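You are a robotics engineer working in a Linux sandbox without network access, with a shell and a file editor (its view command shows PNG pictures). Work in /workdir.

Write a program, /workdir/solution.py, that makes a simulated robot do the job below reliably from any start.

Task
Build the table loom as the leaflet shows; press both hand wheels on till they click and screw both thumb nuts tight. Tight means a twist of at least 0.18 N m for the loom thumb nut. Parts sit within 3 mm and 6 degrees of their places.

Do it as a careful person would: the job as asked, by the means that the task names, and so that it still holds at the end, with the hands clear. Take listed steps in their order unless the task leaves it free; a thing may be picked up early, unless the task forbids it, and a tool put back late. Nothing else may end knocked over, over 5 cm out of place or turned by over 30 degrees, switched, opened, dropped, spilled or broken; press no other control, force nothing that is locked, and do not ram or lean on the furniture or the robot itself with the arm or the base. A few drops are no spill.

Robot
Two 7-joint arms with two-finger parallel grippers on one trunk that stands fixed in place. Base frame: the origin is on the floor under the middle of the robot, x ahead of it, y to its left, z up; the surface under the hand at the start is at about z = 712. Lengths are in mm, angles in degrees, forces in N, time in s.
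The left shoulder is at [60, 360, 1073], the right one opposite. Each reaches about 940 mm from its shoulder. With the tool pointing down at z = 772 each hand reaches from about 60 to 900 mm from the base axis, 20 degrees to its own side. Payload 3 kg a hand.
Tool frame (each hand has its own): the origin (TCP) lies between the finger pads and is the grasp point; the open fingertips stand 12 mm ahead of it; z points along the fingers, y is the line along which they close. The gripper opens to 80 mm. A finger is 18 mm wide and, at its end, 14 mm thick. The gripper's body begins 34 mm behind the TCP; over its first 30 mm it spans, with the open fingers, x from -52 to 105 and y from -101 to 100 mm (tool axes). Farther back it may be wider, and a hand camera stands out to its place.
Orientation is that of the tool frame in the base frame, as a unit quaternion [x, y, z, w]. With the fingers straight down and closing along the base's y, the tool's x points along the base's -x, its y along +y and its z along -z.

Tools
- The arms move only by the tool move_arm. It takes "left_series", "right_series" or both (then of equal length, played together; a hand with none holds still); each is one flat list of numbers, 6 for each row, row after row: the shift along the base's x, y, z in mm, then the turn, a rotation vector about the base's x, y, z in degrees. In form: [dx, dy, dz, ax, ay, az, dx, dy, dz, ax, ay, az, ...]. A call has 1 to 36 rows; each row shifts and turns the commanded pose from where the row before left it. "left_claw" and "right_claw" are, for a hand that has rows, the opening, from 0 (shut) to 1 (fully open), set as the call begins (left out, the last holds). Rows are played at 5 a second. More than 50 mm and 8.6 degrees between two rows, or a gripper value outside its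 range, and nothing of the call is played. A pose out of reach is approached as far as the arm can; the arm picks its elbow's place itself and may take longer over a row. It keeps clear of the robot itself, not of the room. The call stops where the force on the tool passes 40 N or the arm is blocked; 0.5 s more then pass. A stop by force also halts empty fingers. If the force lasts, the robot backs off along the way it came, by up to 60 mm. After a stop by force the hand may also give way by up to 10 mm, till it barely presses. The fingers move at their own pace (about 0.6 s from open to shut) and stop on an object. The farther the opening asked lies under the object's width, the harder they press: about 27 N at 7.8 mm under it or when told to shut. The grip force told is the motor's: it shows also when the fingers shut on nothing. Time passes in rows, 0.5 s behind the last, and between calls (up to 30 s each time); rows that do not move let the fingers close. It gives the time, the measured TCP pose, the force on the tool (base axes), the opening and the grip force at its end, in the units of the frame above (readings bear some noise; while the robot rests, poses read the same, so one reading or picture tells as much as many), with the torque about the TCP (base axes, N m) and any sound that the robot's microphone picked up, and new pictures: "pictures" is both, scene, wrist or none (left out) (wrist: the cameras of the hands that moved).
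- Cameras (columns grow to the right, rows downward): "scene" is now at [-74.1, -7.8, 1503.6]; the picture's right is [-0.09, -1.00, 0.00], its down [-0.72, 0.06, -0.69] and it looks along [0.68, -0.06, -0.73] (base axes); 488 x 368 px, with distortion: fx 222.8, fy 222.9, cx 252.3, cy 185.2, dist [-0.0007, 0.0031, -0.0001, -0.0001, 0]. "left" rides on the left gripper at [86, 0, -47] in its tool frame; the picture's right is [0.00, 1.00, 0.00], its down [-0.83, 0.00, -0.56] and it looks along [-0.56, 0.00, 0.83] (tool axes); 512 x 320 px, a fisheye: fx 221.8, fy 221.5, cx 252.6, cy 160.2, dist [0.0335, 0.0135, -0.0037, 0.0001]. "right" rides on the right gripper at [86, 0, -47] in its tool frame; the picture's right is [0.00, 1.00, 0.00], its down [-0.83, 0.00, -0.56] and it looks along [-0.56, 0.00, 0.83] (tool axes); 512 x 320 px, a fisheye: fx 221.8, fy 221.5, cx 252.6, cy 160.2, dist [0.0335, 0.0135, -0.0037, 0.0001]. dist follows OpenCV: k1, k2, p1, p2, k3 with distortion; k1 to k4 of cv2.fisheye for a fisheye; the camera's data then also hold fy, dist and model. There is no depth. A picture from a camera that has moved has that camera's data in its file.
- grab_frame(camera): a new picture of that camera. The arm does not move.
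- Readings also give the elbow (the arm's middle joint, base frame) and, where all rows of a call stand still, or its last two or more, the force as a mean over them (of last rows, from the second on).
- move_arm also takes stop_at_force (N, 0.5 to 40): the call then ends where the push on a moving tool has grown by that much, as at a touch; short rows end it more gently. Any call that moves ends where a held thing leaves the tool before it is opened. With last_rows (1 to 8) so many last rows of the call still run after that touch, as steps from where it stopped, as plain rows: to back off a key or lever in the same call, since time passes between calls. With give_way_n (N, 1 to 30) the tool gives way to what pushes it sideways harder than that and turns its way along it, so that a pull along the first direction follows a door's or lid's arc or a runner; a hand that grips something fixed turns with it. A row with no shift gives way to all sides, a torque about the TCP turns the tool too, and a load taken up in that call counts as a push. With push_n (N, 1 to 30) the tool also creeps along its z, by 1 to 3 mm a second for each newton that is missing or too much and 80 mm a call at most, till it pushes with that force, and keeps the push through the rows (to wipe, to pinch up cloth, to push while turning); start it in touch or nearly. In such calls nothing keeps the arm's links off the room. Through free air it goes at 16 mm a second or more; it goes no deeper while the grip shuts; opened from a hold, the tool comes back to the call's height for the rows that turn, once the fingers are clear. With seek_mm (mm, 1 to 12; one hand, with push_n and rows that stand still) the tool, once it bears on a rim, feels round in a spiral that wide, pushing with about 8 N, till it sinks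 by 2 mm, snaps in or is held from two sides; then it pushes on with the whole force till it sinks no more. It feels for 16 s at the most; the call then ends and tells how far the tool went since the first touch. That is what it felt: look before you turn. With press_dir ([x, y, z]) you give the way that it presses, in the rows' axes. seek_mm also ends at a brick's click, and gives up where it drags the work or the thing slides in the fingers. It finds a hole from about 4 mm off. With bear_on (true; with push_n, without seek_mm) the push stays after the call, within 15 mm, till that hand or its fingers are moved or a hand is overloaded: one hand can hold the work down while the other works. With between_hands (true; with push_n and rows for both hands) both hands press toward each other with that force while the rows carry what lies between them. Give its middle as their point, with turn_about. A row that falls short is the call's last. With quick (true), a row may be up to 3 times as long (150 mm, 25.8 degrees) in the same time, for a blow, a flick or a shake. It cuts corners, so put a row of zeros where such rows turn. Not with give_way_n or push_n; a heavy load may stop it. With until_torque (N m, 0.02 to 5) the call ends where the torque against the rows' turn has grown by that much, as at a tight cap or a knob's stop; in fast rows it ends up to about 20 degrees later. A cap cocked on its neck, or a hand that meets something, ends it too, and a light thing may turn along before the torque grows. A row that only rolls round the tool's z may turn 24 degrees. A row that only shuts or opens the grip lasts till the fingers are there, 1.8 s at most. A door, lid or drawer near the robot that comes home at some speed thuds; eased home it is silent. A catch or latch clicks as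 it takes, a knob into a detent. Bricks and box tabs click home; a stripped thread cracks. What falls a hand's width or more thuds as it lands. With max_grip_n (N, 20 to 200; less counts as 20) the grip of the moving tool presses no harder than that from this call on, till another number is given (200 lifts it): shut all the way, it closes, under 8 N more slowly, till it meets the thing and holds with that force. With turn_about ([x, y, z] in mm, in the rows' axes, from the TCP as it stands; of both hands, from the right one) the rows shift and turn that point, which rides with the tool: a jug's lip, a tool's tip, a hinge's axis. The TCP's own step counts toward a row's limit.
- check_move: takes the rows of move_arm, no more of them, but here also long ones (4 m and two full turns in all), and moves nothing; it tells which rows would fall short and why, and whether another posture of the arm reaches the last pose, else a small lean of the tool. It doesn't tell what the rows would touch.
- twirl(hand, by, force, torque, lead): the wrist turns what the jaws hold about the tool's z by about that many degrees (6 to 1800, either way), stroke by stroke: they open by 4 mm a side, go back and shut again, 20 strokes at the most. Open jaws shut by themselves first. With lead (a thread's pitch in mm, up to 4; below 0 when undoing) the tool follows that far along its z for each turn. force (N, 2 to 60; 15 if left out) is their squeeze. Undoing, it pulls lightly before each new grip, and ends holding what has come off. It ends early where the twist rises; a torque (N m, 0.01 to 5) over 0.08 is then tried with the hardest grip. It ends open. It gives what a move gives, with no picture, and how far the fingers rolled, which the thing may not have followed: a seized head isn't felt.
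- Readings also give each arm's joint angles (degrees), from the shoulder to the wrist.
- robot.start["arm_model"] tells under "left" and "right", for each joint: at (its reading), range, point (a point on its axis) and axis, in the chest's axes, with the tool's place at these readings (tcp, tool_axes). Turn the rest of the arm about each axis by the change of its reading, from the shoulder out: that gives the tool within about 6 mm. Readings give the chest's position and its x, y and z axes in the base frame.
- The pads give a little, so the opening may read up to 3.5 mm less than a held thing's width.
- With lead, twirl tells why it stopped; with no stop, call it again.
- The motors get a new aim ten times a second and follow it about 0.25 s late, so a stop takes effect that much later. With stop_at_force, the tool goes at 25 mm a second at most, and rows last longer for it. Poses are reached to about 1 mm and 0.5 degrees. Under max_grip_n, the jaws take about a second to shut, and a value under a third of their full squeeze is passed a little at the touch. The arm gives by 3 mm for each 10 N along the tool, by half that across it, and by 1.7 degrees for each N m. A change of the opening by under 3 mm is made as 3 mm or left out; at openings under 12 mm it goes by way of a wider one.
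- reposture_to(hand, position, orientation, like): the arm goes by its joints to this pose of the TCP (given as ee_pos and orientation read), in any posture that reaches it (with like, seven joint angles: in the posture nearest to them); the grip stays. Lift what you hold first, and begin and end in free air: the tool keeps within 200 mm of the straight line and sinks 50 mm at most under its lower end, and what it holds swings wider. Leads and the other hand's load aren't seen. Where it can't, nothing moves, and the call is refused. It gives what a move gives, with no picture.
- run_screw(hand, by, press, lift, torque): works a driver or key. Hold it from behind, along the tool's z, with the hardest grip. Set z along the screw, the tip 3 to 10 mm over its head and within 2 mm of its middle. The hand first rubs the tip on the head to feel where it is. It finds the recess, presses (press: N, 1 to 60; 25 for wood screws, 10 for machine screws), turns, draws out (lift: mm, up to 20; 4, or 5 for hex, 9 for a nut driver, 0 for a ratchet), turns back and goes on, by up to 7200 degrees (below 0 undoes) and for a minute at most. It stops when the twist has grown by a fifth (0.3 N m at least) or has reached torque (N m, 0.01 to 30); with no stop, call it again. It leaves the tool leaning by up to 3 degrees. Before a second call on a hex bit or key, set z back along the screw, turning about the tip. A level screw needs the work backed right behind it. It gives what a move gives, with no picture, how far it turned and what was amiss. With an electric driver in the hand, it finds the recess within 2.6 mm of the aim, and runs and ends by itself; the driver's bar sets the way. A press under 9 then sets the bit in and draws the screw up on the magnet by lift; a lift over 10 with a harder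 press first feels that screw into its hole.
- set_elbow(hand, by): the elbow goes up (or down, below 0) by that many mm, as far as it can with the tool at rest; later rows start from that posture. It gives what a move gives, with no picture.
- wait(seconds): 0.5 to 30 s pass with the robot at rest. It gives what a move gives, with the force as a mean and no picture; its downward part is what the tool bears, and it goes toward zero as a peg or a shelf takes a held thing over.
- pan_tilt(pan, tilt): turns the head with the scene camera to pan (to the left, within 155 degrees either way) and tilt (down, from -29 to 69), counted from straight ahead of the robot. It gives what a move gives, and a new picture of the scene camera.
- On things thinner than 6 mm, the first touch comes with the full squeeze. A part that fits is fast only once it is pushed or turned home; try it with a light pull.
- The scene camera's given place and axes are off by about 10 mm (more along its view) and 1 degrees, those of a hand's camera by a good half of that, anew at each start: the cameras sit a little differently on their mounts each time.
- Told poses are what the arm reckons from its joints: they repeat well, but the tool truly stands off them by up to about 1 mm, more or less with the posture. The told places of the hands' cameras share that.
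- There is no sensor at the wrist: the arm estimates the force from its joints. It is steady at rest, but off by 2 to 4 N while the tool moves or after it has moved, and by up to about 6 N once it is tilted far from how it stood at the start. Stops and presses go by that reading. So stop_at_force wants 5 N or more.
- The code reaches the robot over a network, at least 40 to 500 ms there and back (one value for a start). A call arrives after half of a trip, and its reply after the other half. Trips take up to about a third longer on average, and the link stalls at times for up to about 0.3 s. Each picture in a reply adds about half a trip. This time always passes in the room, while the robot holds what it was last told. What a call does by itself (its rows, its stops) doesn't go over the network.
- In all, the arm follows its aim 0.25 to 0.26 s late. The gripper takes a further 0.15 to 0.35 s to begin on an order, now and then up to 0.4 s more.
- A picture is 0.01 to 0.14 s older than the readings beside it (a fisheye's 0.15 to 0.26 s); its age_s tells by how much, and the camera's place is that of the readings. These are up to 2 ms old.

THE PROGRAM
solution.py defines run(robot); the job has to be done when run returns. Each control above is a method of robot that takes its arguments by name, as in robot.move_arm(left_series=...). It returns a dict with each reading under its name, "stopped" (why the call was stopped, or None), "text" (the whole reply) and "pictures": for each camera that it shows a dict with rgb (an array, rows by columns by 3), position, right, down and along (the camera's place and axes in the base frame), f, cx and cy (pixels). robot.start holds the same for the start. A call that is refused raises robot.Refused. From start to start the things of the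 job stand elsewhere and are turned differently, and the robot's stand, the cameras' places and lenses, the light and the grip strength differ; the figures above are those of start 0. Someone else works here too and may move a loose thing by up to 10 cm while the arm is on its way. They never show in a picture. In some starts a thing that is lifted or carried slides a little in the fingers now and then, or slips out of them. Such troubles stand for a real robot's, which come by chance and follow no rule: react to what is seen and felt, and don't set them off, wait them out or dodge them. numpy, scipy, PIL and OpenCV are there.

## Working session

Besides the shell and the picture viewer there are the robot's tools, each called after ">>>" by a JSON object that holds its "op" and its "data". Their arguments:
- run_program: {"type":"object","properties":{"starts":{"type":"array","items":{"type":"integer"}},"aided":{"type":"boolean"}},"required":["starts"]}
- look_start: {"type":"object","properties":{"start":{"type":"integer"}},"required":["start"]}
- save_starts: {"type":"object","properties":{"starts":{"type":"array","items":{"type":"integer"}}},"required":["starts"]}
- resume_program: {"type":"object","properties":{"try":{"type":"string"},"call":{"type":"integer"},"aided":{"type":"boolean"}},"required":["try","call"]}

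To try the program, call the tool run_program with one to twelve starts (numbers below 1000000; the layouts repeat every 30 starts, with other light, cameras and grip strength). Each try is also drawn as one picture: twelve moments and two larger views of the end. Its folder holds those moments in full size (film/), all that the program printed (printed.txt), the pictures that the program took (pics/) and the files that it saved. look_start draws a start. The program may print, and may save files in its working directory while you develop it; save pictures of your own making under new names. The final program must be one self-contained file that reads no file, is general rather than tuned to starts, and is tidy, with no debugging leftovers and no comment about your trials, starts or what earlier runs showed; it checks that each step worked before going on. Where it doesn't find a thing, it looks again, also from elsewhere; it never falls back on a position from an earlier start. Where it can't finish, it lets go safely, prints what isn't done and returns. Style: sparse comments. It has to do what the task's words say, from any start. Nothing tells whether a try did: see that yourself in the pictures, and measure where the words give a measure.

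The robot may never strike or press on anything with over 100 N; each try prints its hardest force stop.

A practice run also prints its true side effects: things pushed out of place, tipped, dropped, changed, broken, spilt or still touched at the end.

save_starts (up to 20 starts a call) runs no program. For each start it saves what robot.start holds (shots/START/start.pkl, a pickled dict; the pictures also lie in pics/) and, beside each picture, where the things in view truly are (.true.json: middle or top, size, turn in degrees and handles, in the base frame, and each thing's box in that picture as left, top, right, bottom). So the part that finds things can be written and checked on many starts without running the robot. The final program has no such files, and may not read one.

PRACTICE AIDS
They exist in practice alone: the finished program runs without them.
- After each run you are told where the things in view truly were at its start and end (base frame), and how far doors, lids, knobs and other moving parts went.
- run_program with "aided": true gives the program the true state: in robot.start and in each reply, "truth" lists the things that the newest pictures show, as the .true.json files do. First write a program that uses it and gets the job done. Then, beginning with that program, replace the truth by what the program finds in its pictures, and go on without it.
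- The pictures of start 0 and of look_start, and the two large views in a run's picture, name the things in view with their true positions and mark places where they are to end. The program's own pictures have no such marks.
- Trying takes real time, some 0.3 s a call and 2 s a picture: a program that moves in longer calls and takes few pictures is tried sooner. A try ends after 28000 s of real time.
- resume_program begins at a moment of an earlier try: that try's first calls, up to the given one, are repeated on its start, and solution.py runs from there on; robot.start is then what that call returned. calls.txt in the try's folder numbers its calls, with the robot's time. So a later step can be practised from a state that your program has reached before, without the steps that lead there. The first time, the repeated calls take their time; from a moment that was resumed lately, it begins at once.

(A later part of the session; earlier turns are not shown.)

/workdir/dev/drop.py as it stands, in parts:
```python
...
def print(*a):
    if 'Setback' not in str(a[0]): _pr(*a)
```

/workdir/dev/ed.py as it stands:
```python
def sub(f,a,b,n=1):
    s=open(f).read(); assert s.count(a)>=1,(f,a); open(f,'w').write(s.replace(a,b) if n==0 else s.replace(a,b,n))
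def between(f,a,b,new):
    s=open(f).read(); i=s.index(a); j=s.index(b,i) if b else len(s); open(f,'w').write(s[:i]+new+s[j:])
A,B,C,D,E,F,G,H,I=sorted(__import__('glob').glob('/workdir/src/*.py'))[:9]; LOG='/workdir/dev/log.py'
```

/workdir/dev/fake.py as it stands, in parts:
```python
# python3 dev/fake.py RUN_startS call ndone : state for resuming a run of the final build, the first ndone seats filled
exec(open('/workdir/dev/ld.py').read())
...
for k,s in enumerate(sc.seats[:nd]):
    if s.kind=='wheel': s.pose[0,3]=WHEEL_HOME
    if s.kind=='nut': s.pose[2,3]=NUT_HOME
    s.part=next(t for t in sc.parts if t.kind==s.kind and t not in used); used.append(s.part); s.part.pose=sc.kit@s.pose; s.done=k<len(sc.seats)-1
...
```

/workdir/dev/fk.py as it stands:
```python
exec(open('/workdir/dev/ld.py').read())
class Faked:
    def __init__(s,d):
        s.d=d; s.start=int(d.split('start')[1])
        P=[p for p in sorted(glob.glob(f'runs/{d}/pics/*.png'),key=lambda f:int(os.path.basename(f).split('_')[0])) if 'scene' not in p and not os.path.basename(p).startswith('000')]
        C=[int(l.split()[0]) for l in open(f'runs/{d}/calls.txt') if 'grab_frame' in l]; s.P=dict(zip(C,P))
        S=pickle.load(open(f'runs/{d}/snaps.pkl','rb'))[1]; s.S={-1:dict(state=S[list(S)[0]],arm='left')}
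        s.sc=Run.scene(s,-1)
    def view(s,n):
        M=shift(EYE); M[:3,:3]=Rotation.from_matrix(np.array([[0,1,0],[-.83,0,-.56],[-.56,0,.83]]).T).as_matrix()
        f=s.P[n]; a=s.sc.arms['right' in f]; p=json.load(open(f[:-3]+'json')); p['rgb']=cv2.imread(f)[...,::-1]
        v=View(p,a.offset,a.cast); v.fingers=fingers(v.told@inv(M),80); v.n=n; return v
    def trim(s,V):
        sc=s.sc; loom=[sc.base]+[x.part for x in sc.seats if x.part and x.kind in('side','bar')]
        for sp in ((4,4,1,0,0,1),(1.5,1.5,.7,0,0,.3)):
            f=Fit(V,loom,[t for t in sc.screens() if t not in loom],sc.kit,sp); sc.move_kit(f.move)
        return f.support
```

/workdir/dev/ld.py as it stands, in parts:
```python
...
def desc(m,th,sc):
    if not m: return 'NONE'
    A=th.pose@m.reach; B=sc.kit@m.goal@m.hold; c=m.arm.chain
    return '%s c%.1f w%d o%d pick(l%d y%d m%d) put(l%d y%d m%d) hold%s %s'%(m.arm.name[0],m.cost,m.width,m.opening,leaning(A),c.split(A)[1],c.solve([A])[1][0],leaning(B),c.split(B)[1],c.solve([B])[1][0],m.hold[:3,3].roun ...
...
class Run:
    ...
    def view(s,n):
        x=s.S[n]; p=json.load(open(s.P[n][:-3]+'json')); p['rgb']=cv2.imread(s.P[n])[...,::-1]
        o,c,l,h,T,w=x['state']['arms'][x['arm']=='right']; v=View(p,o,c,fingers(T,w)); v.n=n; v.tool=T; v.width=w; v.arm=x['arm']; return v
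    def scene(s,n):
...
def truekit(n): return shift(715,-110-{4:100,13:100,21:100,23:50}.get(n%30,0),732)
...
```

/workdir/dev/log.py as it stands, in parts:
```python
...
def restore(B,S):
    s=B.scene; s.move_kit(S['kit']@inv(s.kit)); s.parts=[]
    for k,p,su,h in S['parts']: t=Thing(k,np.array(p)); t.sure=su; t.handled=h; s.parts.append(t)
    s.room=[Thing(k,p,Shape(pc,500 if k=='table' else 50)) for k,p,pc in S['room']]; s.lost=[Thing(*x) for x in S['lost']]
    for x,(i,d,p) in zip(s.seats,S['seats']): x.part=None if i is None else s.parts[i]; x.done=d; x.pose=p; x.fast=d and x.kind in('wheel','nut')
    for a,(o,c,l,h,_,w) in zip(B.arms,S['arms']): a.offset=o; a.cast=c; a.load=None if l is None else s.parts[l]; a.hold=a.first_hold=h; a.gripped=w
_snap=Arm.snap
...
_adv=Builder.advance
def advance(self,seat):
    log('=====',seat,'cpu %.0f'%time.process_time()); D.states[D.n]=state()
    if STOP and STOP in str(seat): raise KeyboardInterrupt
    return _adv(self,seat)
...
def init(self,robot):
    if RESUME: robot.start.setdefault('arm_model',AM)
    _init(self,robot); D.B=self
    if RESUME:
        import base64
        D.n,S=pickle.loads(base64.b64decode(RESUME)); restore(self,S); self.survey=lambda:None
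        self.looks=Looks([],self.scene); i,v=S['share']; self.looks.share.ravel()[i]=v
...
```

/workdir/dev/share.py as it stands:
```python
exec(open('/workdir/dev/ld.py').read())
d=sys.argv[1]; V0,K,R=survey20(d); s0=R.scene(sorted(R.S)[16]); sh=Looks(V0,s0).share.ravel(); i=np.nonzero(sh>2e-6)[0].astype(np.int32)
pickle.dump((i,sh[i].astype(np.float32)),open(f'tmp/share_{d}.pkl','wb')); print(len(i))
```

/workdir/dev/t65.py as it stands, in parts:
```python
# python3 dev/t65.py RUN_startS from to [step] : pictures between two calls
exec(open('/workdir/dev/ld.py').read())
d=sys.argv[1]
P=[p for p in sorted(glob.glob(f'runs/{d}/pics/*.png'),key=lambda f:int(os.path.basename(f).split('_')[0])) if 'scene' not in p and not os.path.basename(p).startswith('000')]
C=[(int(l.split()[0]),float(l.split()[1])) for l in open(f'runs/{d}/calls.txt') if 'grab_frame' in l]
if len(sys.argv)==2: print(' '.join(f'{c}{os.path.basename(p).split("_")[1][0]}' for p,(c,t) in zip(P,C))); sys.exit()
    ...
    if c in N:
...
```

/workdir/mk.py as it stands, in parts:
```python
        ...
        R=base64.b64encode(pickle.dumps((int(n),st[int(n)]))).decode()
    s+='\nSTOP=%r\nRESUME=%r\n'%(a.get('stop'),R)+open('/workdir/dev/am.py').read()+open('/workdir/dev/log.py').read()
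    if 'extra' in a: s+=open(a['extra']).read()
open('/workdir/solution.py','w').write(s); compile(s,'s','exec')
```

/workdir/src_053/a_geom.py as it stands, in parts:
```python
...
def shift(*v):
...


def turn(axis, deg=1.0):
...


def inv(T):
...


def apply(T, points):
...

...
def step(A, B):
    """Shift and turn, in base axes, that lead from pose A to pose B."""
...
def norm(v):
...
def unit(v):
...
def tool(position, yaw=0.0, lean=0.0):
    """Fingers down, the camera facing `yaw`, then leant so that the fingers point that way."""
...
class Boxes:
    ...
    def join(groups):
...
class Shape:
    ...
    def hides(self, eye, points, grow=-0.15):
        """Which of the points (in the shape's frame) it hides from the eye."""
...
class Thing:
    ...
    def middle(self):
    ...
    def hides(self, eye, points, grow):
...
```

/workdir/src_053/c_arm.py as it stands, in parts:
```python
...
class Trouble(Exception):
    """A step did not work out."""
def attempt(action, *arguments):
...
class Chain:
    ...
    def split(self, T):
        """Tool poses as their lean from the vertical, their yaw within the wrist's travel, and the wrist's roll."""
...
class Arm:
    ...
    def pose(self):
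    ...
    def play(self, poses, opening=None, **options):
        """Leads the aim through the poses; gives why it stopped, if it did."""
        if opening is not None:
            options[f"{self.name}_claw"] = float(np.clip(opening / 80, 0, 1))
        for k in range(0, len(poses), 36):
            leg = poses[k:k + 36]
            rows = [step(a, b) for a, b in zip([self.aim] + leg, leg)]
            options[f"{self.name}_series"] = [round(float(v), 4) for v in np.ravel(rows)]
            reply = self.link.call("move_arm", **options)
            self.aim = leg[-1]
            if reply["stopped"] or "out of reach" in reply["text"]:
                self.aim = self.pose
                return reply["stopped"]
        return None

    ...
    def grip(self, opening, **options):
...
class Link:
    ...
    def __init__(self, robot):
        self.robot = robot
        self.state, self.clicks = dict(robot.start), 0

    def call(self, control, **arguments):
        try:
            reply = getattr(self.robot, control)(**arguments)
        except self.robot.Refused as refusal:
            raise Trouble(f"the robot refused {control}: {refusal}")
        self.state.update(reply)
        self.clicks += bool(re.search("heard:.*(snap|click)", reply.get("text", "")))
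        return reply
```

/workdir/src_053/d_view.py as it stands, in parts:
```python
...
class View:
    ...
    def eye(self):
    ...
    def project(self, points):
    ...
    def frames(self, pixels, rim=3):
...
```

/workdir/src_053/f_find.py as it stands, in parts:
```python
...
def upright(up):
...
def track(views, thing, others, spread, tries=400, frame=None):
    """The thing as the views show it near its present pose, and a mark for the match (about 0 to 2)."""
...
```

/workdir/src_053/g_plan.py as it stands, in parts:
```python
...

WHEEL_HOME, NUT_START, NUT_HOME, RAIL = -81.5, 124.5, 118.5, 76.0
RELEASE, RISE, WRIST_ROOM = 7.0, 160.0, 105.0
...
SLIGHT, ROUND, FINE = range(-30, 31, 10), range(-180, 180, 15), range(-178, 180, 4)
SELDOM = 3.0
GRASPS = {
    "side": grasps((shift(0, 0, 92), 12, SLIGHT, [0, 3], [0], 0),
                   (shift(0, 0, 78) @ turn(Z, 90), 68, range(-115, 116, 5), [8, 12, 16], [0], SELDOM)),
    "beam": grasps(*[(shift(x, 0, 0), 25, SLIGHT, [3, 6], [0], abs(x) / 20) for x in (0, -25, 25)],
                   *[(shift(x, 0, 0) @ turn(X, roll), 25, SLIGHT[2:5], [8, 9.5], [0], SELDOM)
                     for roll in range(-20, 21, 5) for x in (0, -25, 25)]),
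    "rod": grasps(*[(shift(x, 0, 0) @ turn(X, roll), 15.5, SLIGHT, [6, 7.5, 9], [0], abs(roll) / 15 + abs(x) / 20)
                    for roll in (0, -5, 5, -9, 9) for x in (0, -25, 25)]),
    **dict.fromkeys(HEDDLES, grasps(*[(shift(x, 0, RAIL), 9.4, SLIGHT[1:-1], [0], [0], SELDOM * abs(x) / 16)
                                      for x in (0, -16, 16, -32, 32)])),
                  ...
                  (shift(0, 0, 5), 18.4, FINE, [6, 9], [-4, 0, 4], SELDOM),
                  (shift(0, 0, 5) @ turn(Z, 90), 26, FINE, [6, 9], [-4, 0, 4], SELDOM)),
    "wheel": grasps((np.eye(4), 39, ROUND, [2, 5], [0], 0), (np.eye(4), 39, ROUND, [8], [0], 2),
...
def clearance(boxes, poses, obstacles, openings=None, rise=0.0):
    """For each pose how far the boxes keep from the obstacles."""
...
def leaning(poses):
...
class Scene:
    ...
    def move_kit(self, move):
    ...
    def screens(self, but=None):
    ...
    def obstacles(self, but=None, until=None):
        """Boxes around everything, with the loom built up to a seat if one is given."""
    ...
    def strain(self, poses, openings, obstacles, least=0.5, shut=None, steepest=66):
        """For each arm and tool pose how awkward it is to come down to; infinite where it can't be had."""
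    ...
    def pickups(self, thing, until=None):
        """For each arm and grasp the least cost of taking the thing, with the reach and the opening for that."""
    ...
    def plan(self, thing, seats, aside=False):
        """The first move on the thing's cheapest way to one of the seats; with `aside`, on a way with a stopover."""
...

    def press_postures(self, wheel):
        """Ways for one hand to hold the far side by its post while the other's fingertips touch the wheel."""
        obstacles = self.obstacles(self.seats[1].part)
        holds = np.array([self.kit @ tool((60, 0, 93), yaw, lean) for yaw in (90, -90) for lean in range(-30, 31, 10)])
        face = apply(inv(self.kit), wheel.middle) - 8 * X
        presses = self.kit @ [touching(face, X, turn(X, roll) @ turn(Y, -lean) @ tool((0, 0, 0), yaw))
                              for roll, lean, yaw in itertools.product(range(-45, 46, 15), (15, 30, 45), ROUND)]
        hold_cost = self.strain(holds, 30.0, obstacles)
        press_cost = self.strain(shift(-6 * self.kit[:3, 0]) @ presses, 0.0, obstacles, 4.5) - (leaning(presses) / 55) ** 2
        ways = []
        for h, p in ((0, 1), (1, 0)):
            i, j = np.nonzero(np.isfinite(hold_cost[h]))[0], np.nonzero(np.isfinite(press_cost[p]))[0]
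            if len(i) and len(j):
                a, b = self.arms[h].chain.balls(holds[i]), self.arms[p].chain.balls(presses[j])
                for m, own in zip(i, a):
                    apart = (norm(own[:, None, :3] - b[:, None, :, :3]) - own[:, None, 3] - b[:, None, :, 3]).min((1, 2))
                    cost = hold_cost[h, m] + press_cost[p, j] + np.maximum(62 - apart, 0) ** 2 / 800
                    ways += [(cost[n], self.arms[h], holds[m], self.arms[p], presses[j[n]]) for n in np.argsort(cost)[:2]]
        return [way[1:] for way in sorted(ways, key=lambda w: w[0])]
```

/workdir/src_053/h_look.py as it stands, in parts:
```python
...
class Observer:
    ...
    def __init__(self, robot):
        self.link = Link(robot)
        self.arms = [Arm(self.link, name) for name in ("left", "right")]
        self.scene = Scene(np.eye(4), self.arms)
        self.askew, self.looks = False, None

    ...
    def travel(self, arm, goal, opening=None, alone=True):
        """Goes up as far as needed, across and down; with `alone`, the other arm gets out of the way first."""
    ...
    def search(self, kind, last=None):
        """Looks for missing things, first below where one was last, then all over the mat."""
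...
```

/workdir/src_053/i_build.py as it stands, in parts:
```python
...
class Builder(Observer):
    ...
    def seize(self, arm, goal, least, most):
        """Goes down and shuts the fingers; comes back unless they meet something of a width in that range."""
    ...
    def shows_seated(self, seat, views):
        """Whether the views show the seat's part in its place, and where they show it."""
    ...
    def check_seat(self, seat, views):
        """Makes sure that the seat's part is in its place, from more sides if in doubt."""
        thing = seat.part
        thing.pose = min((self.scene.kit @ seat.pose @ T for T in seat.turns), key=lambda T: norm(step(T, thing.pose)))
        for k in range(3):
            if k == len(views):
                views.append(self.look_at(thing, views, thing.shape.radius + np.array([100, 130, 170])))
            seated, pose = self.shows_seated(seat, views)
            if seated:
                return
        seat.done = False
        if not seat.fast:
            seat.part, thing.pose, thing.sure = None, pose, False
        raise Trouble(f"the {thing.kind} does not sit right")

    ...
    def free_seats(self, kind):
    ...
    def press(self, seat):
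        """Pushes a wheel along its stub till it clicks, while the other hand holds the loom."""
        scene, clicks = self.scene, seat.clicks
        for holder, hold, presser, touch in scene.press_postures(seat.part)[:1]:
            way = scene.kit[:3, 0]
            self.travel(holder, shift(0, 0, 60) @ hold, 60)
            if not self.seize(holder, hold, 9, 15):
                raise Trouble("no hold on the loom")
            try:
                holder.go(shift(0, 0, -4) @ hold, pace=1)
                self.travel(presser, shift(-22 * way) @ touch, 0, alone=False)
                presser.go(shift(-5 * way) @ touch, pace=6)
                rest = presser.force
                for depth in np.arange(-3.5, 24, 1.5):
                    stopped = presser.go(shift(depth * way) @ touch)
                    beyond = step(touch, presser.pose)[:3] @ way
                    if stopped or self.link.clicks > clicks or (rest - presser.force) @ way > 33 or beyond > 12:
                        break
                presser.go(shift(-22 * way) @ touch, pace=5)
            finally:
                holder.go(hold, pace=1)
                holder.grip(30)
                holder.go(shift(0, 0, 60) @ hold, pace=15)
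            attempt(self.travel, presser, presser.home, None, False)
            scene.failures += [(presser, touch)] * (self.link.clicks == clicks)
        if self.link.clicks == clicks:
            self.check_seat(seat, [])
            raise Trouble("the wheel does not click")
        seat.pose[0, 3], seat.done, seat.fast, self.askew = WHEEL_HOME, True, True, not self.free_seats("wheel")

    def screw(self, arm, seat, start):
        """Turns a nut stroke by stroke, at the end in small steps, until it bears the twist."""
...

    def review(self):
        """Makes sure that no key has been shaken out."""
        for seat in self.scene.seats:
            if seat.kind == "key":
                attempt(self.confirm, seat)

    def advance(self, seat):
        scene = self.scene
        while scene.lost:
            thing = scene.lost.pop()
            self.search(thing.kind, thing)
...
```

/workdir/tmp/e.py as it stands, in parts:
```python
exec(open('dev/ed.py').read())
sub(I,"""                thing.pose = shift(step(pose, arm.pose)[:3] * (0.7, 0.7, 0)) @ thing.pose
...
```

View /workdir/tmp/v.png

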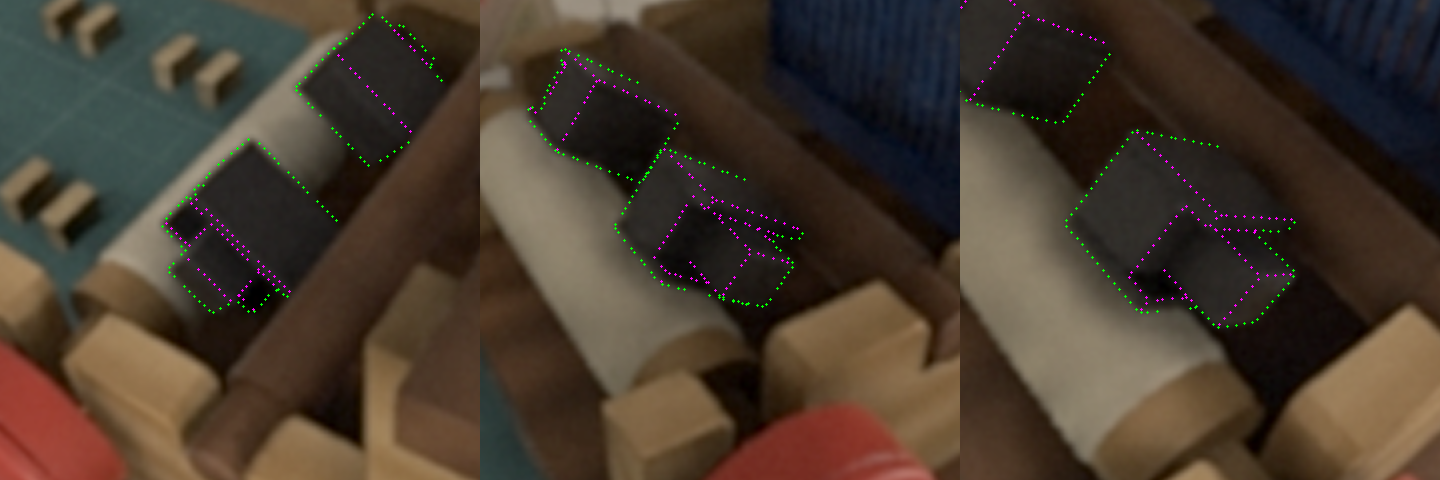

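```bash
cd /workdir && grep -h -o "heard[^|]*" runs/0*/log.txt | sed 's/[0-9.]\+/N/g' | sort | uniq -c | sort -rn | head -12; W=230 ./L 027_start123 650 656 | cut -c1-420
```

```text
    198 heard: snap
     16 heard: thud
     14 heard: thud 
      2 heard: thud, thud
      1 heard: thud, thud, thud, thud
      1 heard: thud, thud, thud
      1 heard: pop, thud, thud, thud 
      1 heard: pop
650 watch claw w 25.2 F [1.4 -1.1 0.6] heddle[0, 16, 57] t0 heddle[0, -16, 57] t0
651 watch stroke w 23.6 F [0.9 1.8 1.6] heddle[0, 16, 57] t0 heddle[0, -16, 57] t0
651 . r [656.5 -109.2 862.1] F [0.9 1.8 1.6] w 23.6 the torque grew by the amount asked
652 watch claw w 33.6 F [1.7 1.1 1.1] heddle[0, 16, 57] t0 heddle[0, -16, 57] t0
653 watch move w 33.6 F [0 1.2 1.9] heddle[0, 16, 57] t0 heddle[0, -16, 57] t0
653 twist right -0.03
654 watch claw w 23.8 F [-0.5 1.1 3.3] heddle[0, 16, 57] t0 heddle[0, -16, 57] t0
654 . r [657.2 -110.3 862.5] F [-0.5 1.1 3.3] w 23.8 
655 watch move w 23.8 F [0.2 1.7 1.9] side[58, 0, 55] t0 side[-61, -1, 55] t1 beam[-2, 90, 29] t90 rod[-2, 61, 40] t90 heddle[-2, 16, 58] t0 beam[-11, -101, 28] t90 rod[-3, -63, 40] t90 heddle[-2, -17, 58] t0 key[55, -100, 49] t0 
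655 . r [656.2 -111.2 862.0] F [0.2 1.7 1.9] w 23.8 heard: pop
656 watch move w 23.6 F [1.2 -0.6 1.7] heddle[-2, 16, 58] t0 heddle[-2, -16, 58] t0 wheel[-141, 124, 3] t83
656 . r [657.1 -111.2 861.9] F [1.2 -0.6 1.7] w 23.6 
```

```bash
cd /workdir && grep -H "heard" runs/0[2-5]*/log.txt | grep -v -E "snap|click" | sed 's/runs\///; s/\/log.txt//; s/  */ /g; s/move_arm//' | awk '{print $1,$2,$NF,$(NF-1),$(NF-2)}' | head -60 | column -c 200
```

```text
bash: column: command not found
```

```bash
cd /workdir && grep -H "heard" runs/0[2-5]*/log.txt | grep -v -E "snap|click" | sed 's/runs\///; s/\/log.txt//; s/  */ /g; s/move_arm//; s/\[[^]]*\]//g' | cut -c1-130 | head -40; grep -H "pop" runs/0*/log.txt | cut -c1-250
```

```text
020_start14: 503 934.5 .  r  F  T -0.02 w 41.2 heard: thud | stopped in row 5 (right hand): the held thing left the tool; the comm
020_start3: 73 170.9 .  r  F  T 0.19 w 17.6 heard: thud
020_start3: 74 172.6 .  r  F  T -0.05 w 17.6 heard: thud, thud, thud
021_start41: 99 221.3 .  r  F  T -0.02 w 0.0 heard: thud | stopped in row 8 (right hand): the held thing left the tool; the comman
024_start64:1068 1572.0 .  r  F  T 0.26 w 0.0 heard: thud | stopped in row 14 (right hand): the held thing left the tool; the comm
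024_start66: 196 426.1 .  r  F  T -0.08 w 0.0 heard: thud | stopped in row 3 (right hand): the held thing left the tool; the comma
024_start67: 102 265.5 .  l  F  T -0.06 w 79.7 heard: thud
027_start123: 655 1344.3 .  r  F  T 0.06 w 23.8 heard: pop
027_start124: 558 1073.2 .  r  F  T -0.06 w 23.6 heard: thud
027_start130: 591 1154.7 .  r  F  T -0.03 w 33.8 heard: thud
027_start130: 593 1157.5 .  r  F  T -0.37 w 24.5 heard: thud, thud
027_start130: 594 1158.5 .  r  F  T -0.14 w 24.1 heard: thud, thud
027_start130: 595 1159.5 .  r  F  T -0.18 w 23.8 heard: thud
031_start135: 603 1135.8 .  r  F  T -0.02 w 23.3 heard: thud, thud, thud, thud
032_start150: 464 902.8 .  l  F  T -0.17 w 25.8 heard: thud | stopped in row 6 (left hand): the held thing left the tool; the comm
032_start154: 643 1261.7 .  r  F  T -0.13 w 0.0 heard: thud | stopped in row 9 (right hand): the held thing left the tool; the com
032_start169: 426 783.7 .  r  F  T 0.16 w 0.0 heard: thud | stopped in row 4 (right hand): the held thing left the tool; the comma
036_start201: 266 465.3 .  r  F  T -0.07 w 29.1 heard: thud | stopped in row 6 (right hand): the held thing left the tool; the com
036_start202: 430 727.4 .  r  F  T 0.03 w 41.2 heard: thud | stopped in row 5 (right hand): the held thing left the tool; the comm
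036_start203: 475 790.9 .  r  F  T -0.02 w 0.0 heard: thud | stopped in row 6 (right hand): the held thing left the tool; the comm
038_start1: 90 208.1 .  r  F  T -0.21 w 22.0 heard: thud
038_start1: 279 593.6 .  r  F  T 0.04 w 49.0 heard: thud
038_start1: 416 814.7 .  r  F  T 0.04 w 24.5 heard: thud
038_start10: 100 211.7 .  r  F  T 0.08 w 34.6 heard: thud
038_start2: 452 1056.9 .  r  F  T 0.21 w 49.0 heard: thud
038_start3: 153 392.4 .  r  F  T 0.04 w 34.2 heard: thud
038_start4: 430 702.0 .  r  F  T 0.06 w 61.2 heard: thud
038_start4:1041 1811.4 .  r  F  T 0.07 w 30.8 heard: thud
038_start6: 252 526.9 .  r  F  T 0.13 w 49.0 heard: thud
038_start8: 464 912.3 .  r  F  T -0.13 w 61.6 heard: thud
038_start9: 84 201.6 .  l  F  T 0.03 w 0.0 heard: thud | stopped in row 12 (left hand): the held thing left the tool; the commande
040_start221: 522 933.3 .  r  F  T 0.13 w 24.5 heard: thud | stopped in row 5 (right hand): the held thing left the tool; the comm
043_start314: 99 242.4 .  r  F  T -0.05 w 0.0 heard: thud | stopped in row 36 (right hand): the held thing left the tool; the comm
043_start321: 52 143.2 .  r  F  T -0.02 w 4.1 heard: thud
046_start337: 166 328.1 .  r  F  T 0.23 w 0.0 heard: thud | stopped in row 36 (right hand): the held thing left the tool; the comm
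runs/016_start22/log.txt: 644 1310.3  . twirl r [654.1 -108.8 861.6] F [-0.8 -0.9 1.1] w 23.7 heard: pop, thud, thud, thud | fingers rolled: 180.0 | strokes: 3 | stopped: it has come off its thread and is still held
runs/027_start123/log.txt: 655 1344.3   . move_arm r [656.2 -111.2 862.0] F [0.2 1.7 1.9] T 0.06 w 23.8 heard: pop
```

```bash
cd /workdir && export OMP_NUM_THREADS=1 OPENBLAS_NUM_THREADS=1 && cat dev/ed.py && cat > tmp/e1.py <<'E'
exec(open('dev/ed.py').read())
sub(G,'''SELDOM = 3.0
GRASPS = {''','''SELDOM = 3.0
SLANTS = [a + s * b for a in (0, 180) for s in (-1, 1) for b in (30, 40, 50, 60)]


def nips(frame, width, leans, a, b):
    """As a last resort, the fingertips take a pair of oblong faces by their outermost 6 mm."""
    return [(frame, width, [lean], [6 + np.abs(apply(turn(Y, lean), (0, 0, 1))) @ (a, 0, b)], [0], 4 * SELDOM) for lean in leans]


GRASPS = {''')
sub(G,'''                  (shift(0, 0, 5) @ turn(Z, 90), 26, FINE, [6, 9], [-4, 0, 4], SELDOM)),''',
'''                  (shift(0, 0, 5) @ turn(Z, 90), 26, FINE, [6, 9], [-4, 0, 4], SELDOM),
                  *nips(shift(0, 0, 4), 18.4, FINE[::2], 12.6, 9), *nips(shift(0, 0, 4) @ turn(Z, 90), 26, FINE[::2], 9, 9),
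                  *nips(shift(0, 0, 4) @ turn(X, 90), 18.4, SLANTS, 12.6, 9)),''')
E
python3 tmp/e1.py; cat > dev/t69.py <<'E'
exec(open('/workdir/dev/fk.py').read())
F=Faked('053_start240'); sc=F.sc
K,P=pickle.load(open('tmp/k240.pkl','rb')); sc.move_kit(K@inv(sc.kit))
T=[]
for s,p in zip(sc.seats[4:6],P): T.append(s.part); s.part.pose=p; s.part=None; s.done=False
for th in T:
  for sb in (0,1,2):
    th.setbacks=sb; th.handled=1; t=time.time(); print(desc(sc.plan(th,sc.seats[4:6]),th,sc),round(time.time()-t,1))
E
python3 dev/t69.py
```

```text
def sub(f,a,b,n=1):
    s=open(f).read(); assert s.count(a)>=1,(f,a); open(f,'w').write(s.replace(a,b) if n==0 else s.replace(a,b,n))
def between(f,a,b,new):
    s=open(f).read(); i=s.index(a); j=s.index(b,i) if b else len(s); open(f,'w').write(s[:i]+new+s[j:])
A,B,C,D,E,F,G,H,I=sorted(__import__('glob').glob('/workdir/src/*.py'))[:9]; LOG='/workdir/dev/log.py'
r c23.8 w18 o25 pick(l22 y90 m18) put(l29 y-59 m14) hold[19. 11.  4.] ('stage', [-170.0, -70.0, -1.0], 90) 8.0
r c23.7 w18 o34 pick(l22 y90 m18) put(l29 y-59 m14) hold[19. 11.  4.] ('stage', [-170.0, -70.0, -1.0], 90) 8.1
r c23.4 w18 o34 pick(l22 y90 m18) put(l29 y-59 m14) hold[19. 11.  4.] ('stage', [-170.0, -70.0, -1.0], 90) 8.0
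l c23.6 w18 o34 pick(l12 y-88 m18) put(l39 y-150 m26) hold[ 16. -14.   4.] ('stage', [-170.0, -70.0, -1.0], 90) 8.5
l c23.2 w18 o34 pick(l12 y-88 m18) put(l39 y-150 m26) hold[ 16. -14.   4.] ('stage', [-170.0, -70.0, -1.0], 90) 8.1
l c23.0 w18 o34 pick(l12 y-88 m18) put(l39 y-150 m26) hold[ 16. -14.   4.] ('stage', [-170.0, -70.0, -1.0], 90) 8.2
```

```bash
cd /workdir && export OMP_NUM_THREADS=1 OPENBLAS_NUM_THREADS=1 && cat > dev/t70.py <<'E'
exec(open('/workdir/dev/fk.py').read())
# how often a thrown key can be taken, by where it has come to rest
F=Faked('053_start240'); sc=F.sc; sc.move_kit(truekit(0)@inv(sc.kit))
rng=np.random.default_rng(int(sys.argv[1])); where=sys.argv[2]
def drop(th,R,x,y,obst):
    lo=None
    for z in np.arange(75,-22,-1.):
        if clearance(th.shape.boxes,[sc.kit@shift(x,y,z)@R],obst)[0]<0: break
    return z+1
for n in range(int(sys.argv[3])):
    sy=rng.choice((1,-1)); seat=sc.seats[4+2*(sy<0)+rng.integers(2)]; th=seat.part; seat.part=None; obst=sc.obstacles(th)
    if where=='groove':
        R0=[np.eye(4),turn(Z,90),turn(Y,90),turn(Y,-90)][rng.integers(4)]; x=rng.uniform(-40,40); a0=rng.uniform(0,360)
        z,a,y=min((drop(th,turn(X,a)@R0,x,y*sy,obst),a,y*sy) for a in a0+np.arange(-20,21,10) for y in (78,81,84,87))
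        R=turn(X,a)@R0
    else:
        up=[X,Y,-X,-Y,-Z,unit(X+Z)][rng.integers(6)]; R=turn(Z,rng.uniform(0,360))@upright(up)
        while True:
            x,y=(rng.uniform(-130,130),sy*rng.uniform(40,190))
            if abs(x)>90 or abs(y)>140: break
        z=drop(th,R,x,y,obst)
    th.pose=sc.kit@shift(x,y,z)@R; th.setbacks=3
    c=sc.pickups(th)[0]; costs=GRASPS['key'][2]
    print(where,np.round([x,y,z]),'up',R[2,:3].round(1),'old %.1f new %.1f'%(c[:,costs<11].min(),c.min()),flush=True)
    seat.part=th; th.pose=sc.kit@seat.pose
E
python3 dev/t70.py 1 groove 30 > tmp/a.txt & python3 dev/t70.py 1 mat 30 > tmp/b.txt; wait; cat tmp/a.txt tmp/b.txt | sed 's/  */ /g'
```

```text
groove [-28. 84. 49.] up [ 0.9 -0.5 0. ] old 4.7 new 4.7
groove [ -6. -87. 52.] up [-1. -0. 0.1] old 0.8 new 0.8
groove [-38. 84. 49.] up [-0.4 -0.9 0. ] old inf new 17.1
groove [-14. -87. 51.] up [ 0.1 -1. -0. ] old 2.0 new 2.0
groove [-29. 87. 48.] up [ 0. 0.7 -0.7] old inf new inf
groove [-19. 84. 49.] up [ 0. -0.9 0.3] old 1.9 new 1.9
groove [38. 84. 51.] up [-0.6 -0. 0.8] old 2.2 new 2.2
groove [ 3. 84. 49.] up [ 0.3 0.9 -0. ] old 2.1 new 2.1
groove [ 1. -84. 51.] up [0.7 0. 0.7] old 0.7 new 0.7
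groove [ 22. -87. 49.] up [ 0.8 -0.7 -0. ] old 2.8 new 2.8
groove [ 2. -84. 52.] up [ 0.6 0. -0.8] old 1.8 new 1.8
groove [11. 84. 45.] up [ 0. -0.7 0.7] old 2.0 new 2.0
groove [27. 81. 50.] up [-1. 0.1 -0. ] old inf new 14.0
groove [20. 81. 50.] up [-0.8 0.5 0. ] old 5.2 new 5.2
groove [ 23. -84. 46.] up [0. 0.8 0.7] old 9.9 new 9.9
groove [-25. -84. 48.] up [0.9 0.5 0. ] old 3.9 new 3.9
groove [30. 84. 51.] up [ 0.9 0.3 -0. ] old inf new 12.7
groove [-39. -84. 52.] up [-0.9 -0. -0.5] old 4.4 new 4.4
groove [-17. 84. 50.] up [1. 0. 0.] old 1.5 new 1.5
groove [ 24. -81. 50.] up [-0.8 -0.5 0. ] old inf new 14.9
groove [ 32. -81. 48.] up [ 0. 0.7 -0.7] old inf new 12.9
groove [-38. 84. 51.] up [ 0.7 -0.7 -0. ] old 4.0 new 4.0
groove [31. 81. 51.] up [-0.8 -0.6 -0. ] old 8.6 new 8.6
groove [ 21. -84. 47.] up [0. 0.8 0.6] old 2.3 new 2.3
groove [ 26. -84. 51.] up [0.6 0. 0.8] old 4.0 new 4.0
groove [-15. 84. 52.] up [-0.8 -0. -0.7] old 1.9 new 1.9
groove [-40. -78. 57.] up [ 0.4 0.9 -0. ] old 2.9 new 2.9
groove [-32. 84. 51.] up [-0.6 -0. -0.8] old inf new 12.5
groove [ 12. -81. 48.] up [ 0. 0.7 -0.7] old 3.5 new 3.5
groove [ 11. -84. 51.] up [ 0.7 -0.7 0. ] old 2.0 new 2.0
mat [117. 87. 0.] up [ 0. 0. -1.] old inf new inf
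mat [-123. -153. 7.] up [-1. 0. 0.] old 1.4 new 1.4
mat [ -95. -100. 63.] up [ 0. 0. -1.] old 1.2 new 1.2
mat [ -4. 187. 8.] up [0. 1. 0.] old 1.2 new 1.2
mat [ 122. -117. -5.] up [1. 0. 0.] old 5.1 new 5.1
mat [108. -46. -1.] up [1. 0. 0.] old inf new inf
mat [ 37. -168. 0.] up [0.7 0. 0.7] old 1.8 new 1.8
mat [ 3. 153. 7.] up [ 0. -1. 0.] old 1.8 new 1.8
mat [-109. 168. 9.] up [ 0. -1. 0.] old 1.2 new 1.2
mat [-128. -137. 0.] up [0.7 0. 0.7] old 2.3 new 2.3
mat [ 79. 185. -1.] up [-1. 0. 0.] old 3.7 new 3.7
mat [ 103. -103. -1.] up [1. 0. 0.] old 1.2 new 1.2
mat [ 109. -164. 0.] up [0.7 0. 0.7] old 1.8 new 1.8
mat [-66. 155. 0.] up [0.7 0. 0.7] old 1.4 new 1.4
mat [-102. -135. 0.] up [0.7 0. 0.7] old 1.0 new 1.0
mat [ 96. -135. -1.] up [-1. 0. 0.] old 2.0 new 2.0
mat [-79. 189. -4.] up [0. 1. 0.] old 1.9 new 1.9
mat [-111. 79. -4.] up [0. 1. 0.] old 2.2 new 2.2
mat [ 22. -166. -4.] up [0. 1. 0.] old 2.3 new 2.3
mat [-101. -70. 0.] up [ 0. 0. -1.] old 8.0 new 8.0
mat [ 20. 186. -4.] up [0. 1. 0.] old 3.7 new 3.7
mat [109. 143. 0.] up [ 0. 0. -1.] old 8.2 new 8.2
mat [ 2. 158. 8.] up [ 0. -1. 0.] old 1.3 new 1.3
mat [121. 100. -8.] up [0. 1. 0.] old inf new inf
mat [ 123. -134. -8.] up [ 0. -1. 0.] old 5.4 new 5.4
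mat [115. -70. 0.] up [ 0. 0. -1.] old 8.0 new 8.0
mat [-126. 114. 0.] up [ 0. 0. -1.] old 1.7 new 1.7
mat [ -76. -176. 0.] up [0.7 0. 0.7] old 1.2 new 1.2
mat [-62. 167. 0.] up [ 0. 0. -1.] old 2.1 new 2.1
mat [-29. 159. 7.] up [ 0. -1. 0.] old 2.1 new 2.1
```

```bash
cd /workdir && export OMP_NUM_THREADS=1 OPENBLAS_NUM_THREADS=1 && cat > tmp/e2.py <<'E'
exec(open('dev/ed.py').read())
sub(G,'''    return [(frame, width, [lean], [6 + np.abs(apply(turn(Y, lean), (0, 0, 1))) @ (a, 0, b)], [0], 4 * SELDOM) for lean in leans]''',
'''    return [(frame, width, [lean], [6 + np.abs(turn(Y, lean)[:3, 2]) @ (a, 0, b)], [0], 4 * SELDOM) for lean in leans]''')
sub(G,'WHEEL_HOME, NUT_START, NUT_HOME, RAIL = -81.5, 124.5, 118.5, 76.0','NUT_START, NUT_HOME, RAIL = 124.5, 118.5, 76.0')
between(G,'''    def press_postures(self, wheel):''','''        face = apply''','''    def handles(self):
        """The part by which a hand holds the loom still, its width and the tool poses for that."""
        for bar in [s.part for s in self.seats if s.kind == "bar" and s.part]:
            return bar, 52, bar.pose @ GRASPS["bar"][0]
        return self.seats[1].part, 12, self.kit @ [tool((60, 0, 93), yaw, lean) for yaw in (90, -90) for lean in SLIGHT]

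    def press_postures(self, wheel):
        """Ways for one hand to hold the loom while the other's fingertips touch the wheel."""
        handle, width, holds = self.handles()
''')
sub(G,'''        hold_cost = self.strain(holds, 30.0, obstacles)
        press_cost = self.strain(shift(-6 * self.kit[:3, 0]) @ presses, 0.0, obstacles, 4.5) - (leaning(presses) / 55) ** 2
''','''        hold_cost = self.strain(holds, width + 18, self.obstacles(handle))
        press_cost = self.strain(shift(-6 * self.kit[:3, 0]) @ presses, 0.0, self.obstacles(), 4.5)
        press_cost -= (leaning(presses) / 55) ** 2
''')
sub(I,'''        scene, clicks = self.scene, seat.clicks
''','''        scene, clicks, width = self.scene, seat.clicks, self.scene.handles()[1]
''')
sub(I,'''            self.travel(holder, shift(0, 0, 60) @ hold, 60)
            if not self.seize(holder, hold, 9, 15):''','''            self.travel(holder, shift(0, 0, 60) @ hold, min(width + 48, 80))
            if not self.seize(holder, hold, width - 3, width + 3):''')
sub(I,'''                holder.grip(30)
''','''                holder.grip(width + 18)
''')
sub(I,'''            self.check_seat(seat, [])
            raise Trouble("the wheel does not click")
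        seat.pose[0, 3], seat.done, seat.fast, self.askew = WHEEL_HOME, True, True, not self.free_seats("wheel")
''','''            self.check_seat(seat, [])
            if not seat.fast:
                raise Trouble("the wheel does not click")
        seat.done, seat.fast, self.askew = True, True, not self.free_seats("wheel")
''')
sub(I,'''        if not seat.fast:
            seat.part, thing.pose, thing.sure = None, pose, False
''','''        if not seat.fast or thing.kind == "wheel" and self.link.pops:
            seat.part, seat.fast, thing.pose, thing.sure = None, False, pose, False
''')
between(I,'''    def review(self):''','''    def advance''','''    def review(self):
        """Makes sure that nothing has been shaken out of its place, and that no wheel has popped loose."""
        for seat in self.scene.seats:
            if seat.kind in ("beam", "wheel", "rod", "key", "shuttle"):
                attempt(self.check_seat, seat, [])
        wheels = [seat for seat in self.scene.seats if seat.kind == "wheel" and seat.done]
        for seat in wheels * (self.link.clicks - self.link.pops < len(wheels)):
            seat.done, seat.clicks = False, self.link.clicks

''')
sub(C,'''        self.state, self.clicks = dict(robot.start), 0''','''        self.state, self.clicks, self.pops = dict(robot.start), 0, 0''')
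sub(C,'''        self.clicks += bool(re.search("heard:.*(snap|click)", reply.get("text", "")))
''','''        self.clicks += bool(re.search("heard:.*(snap|click)", reply.get("text", "")))
        self.pops += bool(re.search("heard:.*pop", reply.get("text", "")))
''')
sub('dev/fake.py',"    if s.kind=='wheel': s.pose[0,3]=WHEEL_HOME\n","")
sub(LOG,"x.fast=d and x.kind in('wheel','nut')\n","x.fast=d and x.kind in('wheel','nut'); B.link.clicks+=x.fast and x.kind=='wheel'\n")
E
python3 tmp/e2.py; grep -n WHEEL_HOME src/*.py dev/log.py; grep -l "review" runs/04[36]*/log.txt | wc -l; W=170 ./L 043_start316 700 900 | grep -A25 review | head -40
```

```text
22
```

```bash
cd /workdir && export OMP_NUM_THREADS=1 OPENBLAS_NUM_THREADS=1 && cat > dev/t71.py <<'E'
exec(open('/workdir/dev/ld.py').read())
for d in sorted(glob.glob('runs/04[36]*'))[int(sys.argv[1])::2]:
    L=open(d+'/log.txt').read().split('\n'); rv=[int(l.split()[0]) for l in L if ' review' in l]
    if not rv: continue
    R=Run(d[5:]); N=[n for n in sorted(R.S) if n>rv[-1]]
    if len(N)<3: continue
    sc=R.scene(N[-1]); B=Builder.__new__(Builder); B.scene=sc; V=[R.view(n) for n in N]; out=[]
    for s in sc.seats:
        if s.kind in('beam','wheel','rod','shuttle') and s.part:
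            if s.kind=='wheel': s.pose[0,3]=-83
            th=s.part; th.pose=min((sc.kit@s.pose@T for T in s.turns),key=lambda T:norm(step(T,th.pose)))
            W=[v for v in V if v.frames(v.project(th.middle),40) and not any(t.hides(v.eye,th.middle[None],0)[0] for t in sc.screens(th))]
            W=sorted(W,key=lambda v:norm(v.eye-th.middle))[:2]; o=''
            for k in range(1,len(W)+1):
                m=track(W[:k],th,sc.screens(th),(1,.7,.7,1,1,1))[1]; o+=' %.2f%s'%(m,'' if B.shows_seated(s,W[:k])[0] else '!')
            out.append(s.kind[0]+o)
    print(d[5:],' | '.join(out),flush=True)
E
python3 dev/t71.py 0 > tmp/a.txt & python3 dev/t71.py 1 > tmp/b.txt; wait; cat tmp/a.txt tmp/b.txt
```

```text
043_start316 b 0.74 | b 0.82 | w | w | r 0.69 | r 0.92 | s
043_start318 b 0.87 0.91 | b 1.19 1.07 | w | w | r 0.81 0.88 | r 0.63 | s
043_start320 b 1.29 1.24 | b 1.08 1.11 | w | w | r 0.69! | r 1.39 1.32 | s 1.08
043_start322 b 0.96 | b 0.84 0.93 | w | w | r 0.80 | r 1.56 1.54 | s
043_start324 b 0.79 | b 0.88 | w | w | r 0.99 | r 1.08 | s
046_start326 b 1.11 | b 1.03 1.03 | w | w | r 0.82 | r 1.52 1.44 | s
046_start328 b 1.18 1.05 | b 0.80 0.84 | w | w | r 0.87! | r 1.33 1.18 | s 1.19
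046_start330 b 0.91 0.92 | b 1.19 1.02 | w | w | r 0.78 0.80 | r 0.66 0.91 | s 1.20 1.07
046_start332 b 0.94 | b 0.95 1.00 | w | w | r 0.76 | r 1.27 1.20 | s
046_start334 b 1.31 1.15 | b 0.79 | w | w | r 1.00 | r 1.13 | s
046_start336 b 1.31 1.20 | b 1.06 1.12 | w | w | r 0.80 | r 1.19 1.26 | s
043_start315 b 1.18 | b 1.01 1.06 | w | w | r 0.91 | r 1.40 1.30 | s 0.80
043_start317 b 1.26 1.11 | b 0.89 0.99 | w | w | r 0.68! | r 1.46 1.42 | s
043_start319 b 0.95 0.88 | b 1.11 1.03 | w | w | r 0.95 0.81 | r 0.62 | s 1.70
043_start321 b 1.23 1.16 | b 1.12 1.19 | w | w | r 0.93 | r 1.79 1.71 | s
043_start323 b 0.91 | b 0.95 0.97 | w | w | r 0.76 | r 1.14! 1.25 | s
043_start325 b 1.40 1.21 | b 1.25 1.20 | w | w | r 0.83 | r 1.66 1.41 | s
046_start327 b 0.94 0.80 | b 1.01 1.07 | w | w | r 0.50! 0.57! | r 0.54 0.87 | s 0.97 0.90
046_start329 b 0.91 | b 0.84 0.92 | w | w | r 0.75 | r 1.26 1.21 | s
046_start331 b 1.08 | b 1.10 1.05 | w | w | r 0.83 | r 1.29 1.28 | s
046_start333 b 1.20 1.06 | b 0.79 0.87 | w | w | r 0.80 | r 1.35 1.16 | s
046_start335 b 1.24 1.17 | b 0.93 1.00 | w | w | r 0.77 | r 1.58 1.22 | s 1.00
```

```bash
cd /workdir && export OMP_NUM_THREADS=1 OPENBLAS_NUM_THREADS=1 && cat > tmp/e3.py <<'E'
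exec(open('dev/ed.py').read())
between(I,'''    def review(self):''','''    def advance''','''    def review(self):
        """Makes sure that nothing has been shaken out; the keys go first in a jolt, and a wheel comes off with a pop."""
        kinds = ["key"] + ["wheel"] * self.link.pops + ["beam", "rod"] * self.shaken
        for seat, thing in [(s, s.part) for s in self.scene.seats if s.kind in kinds]:
            attempt(self.check_seat, seat, [])
            if not seat.part:
                self.shaken = True
                attempt(self.inspect, thing)
        wheels = [s for s in self.scene.seats if s.kind == "wheel" and s.done]
        for seat in wheels * (self.link.clicks - self.link.pops < len(wheels)):
            seat.done, seat.clicks = False, self.link.clicks

''')
sub(H,'self.askew, self.looks = False, None','self.askew, self.shaken, self.looks = False, False, None')
sub(LOG,"restore(self,S); self.survey=lambda:None","restore(self,S); self.survey=lambda:None; self.link.pops=POPS")
sub('mk.py',"""s+='\\nSTOP=%r\\nRESUME=%r\\n'%(a.get('stop'),R)""","""s+='\\nSTOP=%r\\nRESUME=%r\\nPOPS=%s\\n'%(a.get('stop'),R,a.get('pops',0))""")
E
python3 tmp/e3.py; python3 dev/t65.py 053_start239 | cut -c600-1100; sed -n 655,664p runs/053_start239/calls.txt
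```

```text
 704r 707r 718r 722r 727l 739l 741l 743l 746r 749r 751r 754l 756l 758l 761l 764l 766l 768l 770l 773r 775r 777r 779r 781r 783r 785r 787r 790r 793r 797r 805r 807r 813r 821r 823r 830l 836l 838l 843l 847l 851l 855r 862r 864r 875l 882l 884l 889l 891l 895l 898r 900r
655 1199.0 s move_arm
656 1200.6 s move_arm
657 1200.7 s grab_frame
658 1204.8 s move_arm
659 1206.2 s move_arm
660 1206.3 s grab_frame
661 1207.6 s move_arm
662 1213.7 s move_arm
663 1214.8 s move_arm
664 1215.0 s grab_frame
```

```bash
cd /workdir && export OMP_NUM_THREADS=1 OPENBLAS_NUM_THREADS=1 && python3 dev/fake.py 053_start239 657 18 && python3 mk.py resume=053_start239:657 pops=1
```

```text
8 0.6326905383649057 [ 715.75 -110.77  733.52]
8 0.6780240516666447 [ 715.21 -110.6   733.25]
```

>>> {"op": "resume_program", "data": {"try": "053_start239", "call": 657}}

```text
start 239: the program ran to its end; ended at 1740 s after 281 calls; force stops 0; side effects: none; picture: runs/054_start239/film.png
truly, at the start (base frame, mm): loom side middle [665.0, 235.0, 784.0], turned 0.0 degrees; loom side middle [665.0, 175.0, 784.0], turned 0.0 degrees; loom beam middle [727.0, -285.0, 731.0], turned -90.0 degrees; loom rod middle [735.0, -405.0, 726.0], turned -90.0 degrees; blue heddle middle [740.0, 115.0, 757.0], turned -90.0 degrees; loom beam middle [727.0, -345.0, 731.0], turned -90.0 degrees; loom rod middle [735.0, -455.0, 726.0], turned -90.0 degrees; yellow heddle middle [740.0, 60.0, 757.0], turned -90.0 degrees; bearing key middle [580.0, 58.0, 731.0], turned -84.0 degrees; bearing key middle [604.0, 8.0, 731.0], turned 139.0 degrees; bearing key middle [537.0, 96.0, 731.0], turned -145.0 degrees; bearing key middle [606.0, -44.0, 731.0], turned 155.0 degrees; loom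 top bar middle [543.0, -80.0, 731.0], turned 0.0 degrees; loom shuttle middle [535.0, -207.0, 726.0], turned -100.0 degrees; loom hand wheel middle [580.0, -284.0, 738.0], turned -90.0 degrees; loom thumb nut middle [515.0, -446.0, 724.0], turned -70.0 degrees
truly, at the end (base frame, mm): loom side middle [777.0, -112.0, 788.0], turned 90.0 degrees; loom side middle [657.0, -112.0, 788.0], turned -90.0 degrees; loom beam middle [711.0, -12.0, 762.0], turned -90.0 degrees; loom rod middle [716.0, -51.0, 774.0], turned -90.0 degrees; blue heddle middle [716.0, -96.0, 791.0], turned -90.0 degrees; loom beam middle [709.0, -212.0, 762.0], turned -90.0 degrees; loom rod middle [717.0, -174.0, 774.0], turned -90.0 degrees; yellow heddle middle [716.0, -128.0, 791.0], turned -90.0 degrees; bearing key middle [778.0, -13.0, 783.0], turned 90.0 degrees; bearing key middle [776.0, -212.0, 783.0], turned -90.0 degrees; bearing key middle [656.0, -212.0, 783.0], turned -90.0 degrees; bearing key middle [657.0, -12.0, 783.0], turned 90.0 degrees; loom top bar middle [717.0, -112.0, 839.0], turned -90.0 degrees; loom shuttle middle [718.0, -112.0, 847.0], turned -90.0 degrees; loom hand wheel middle [637.0, -12.0, 762.0], turned 90.0 degrees; loom thumb nut middle [657.0, -112.0, 850.0], turned 85.0 degrees
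Setback: the key does not sit right.
Setback: lost the key.
Setback: the key does not sit right.
Setback: lost the key.
Setback: the wheel does not sit right.
Setback: lost the wheel.
Setback: lost the key.
The loom is built.
```

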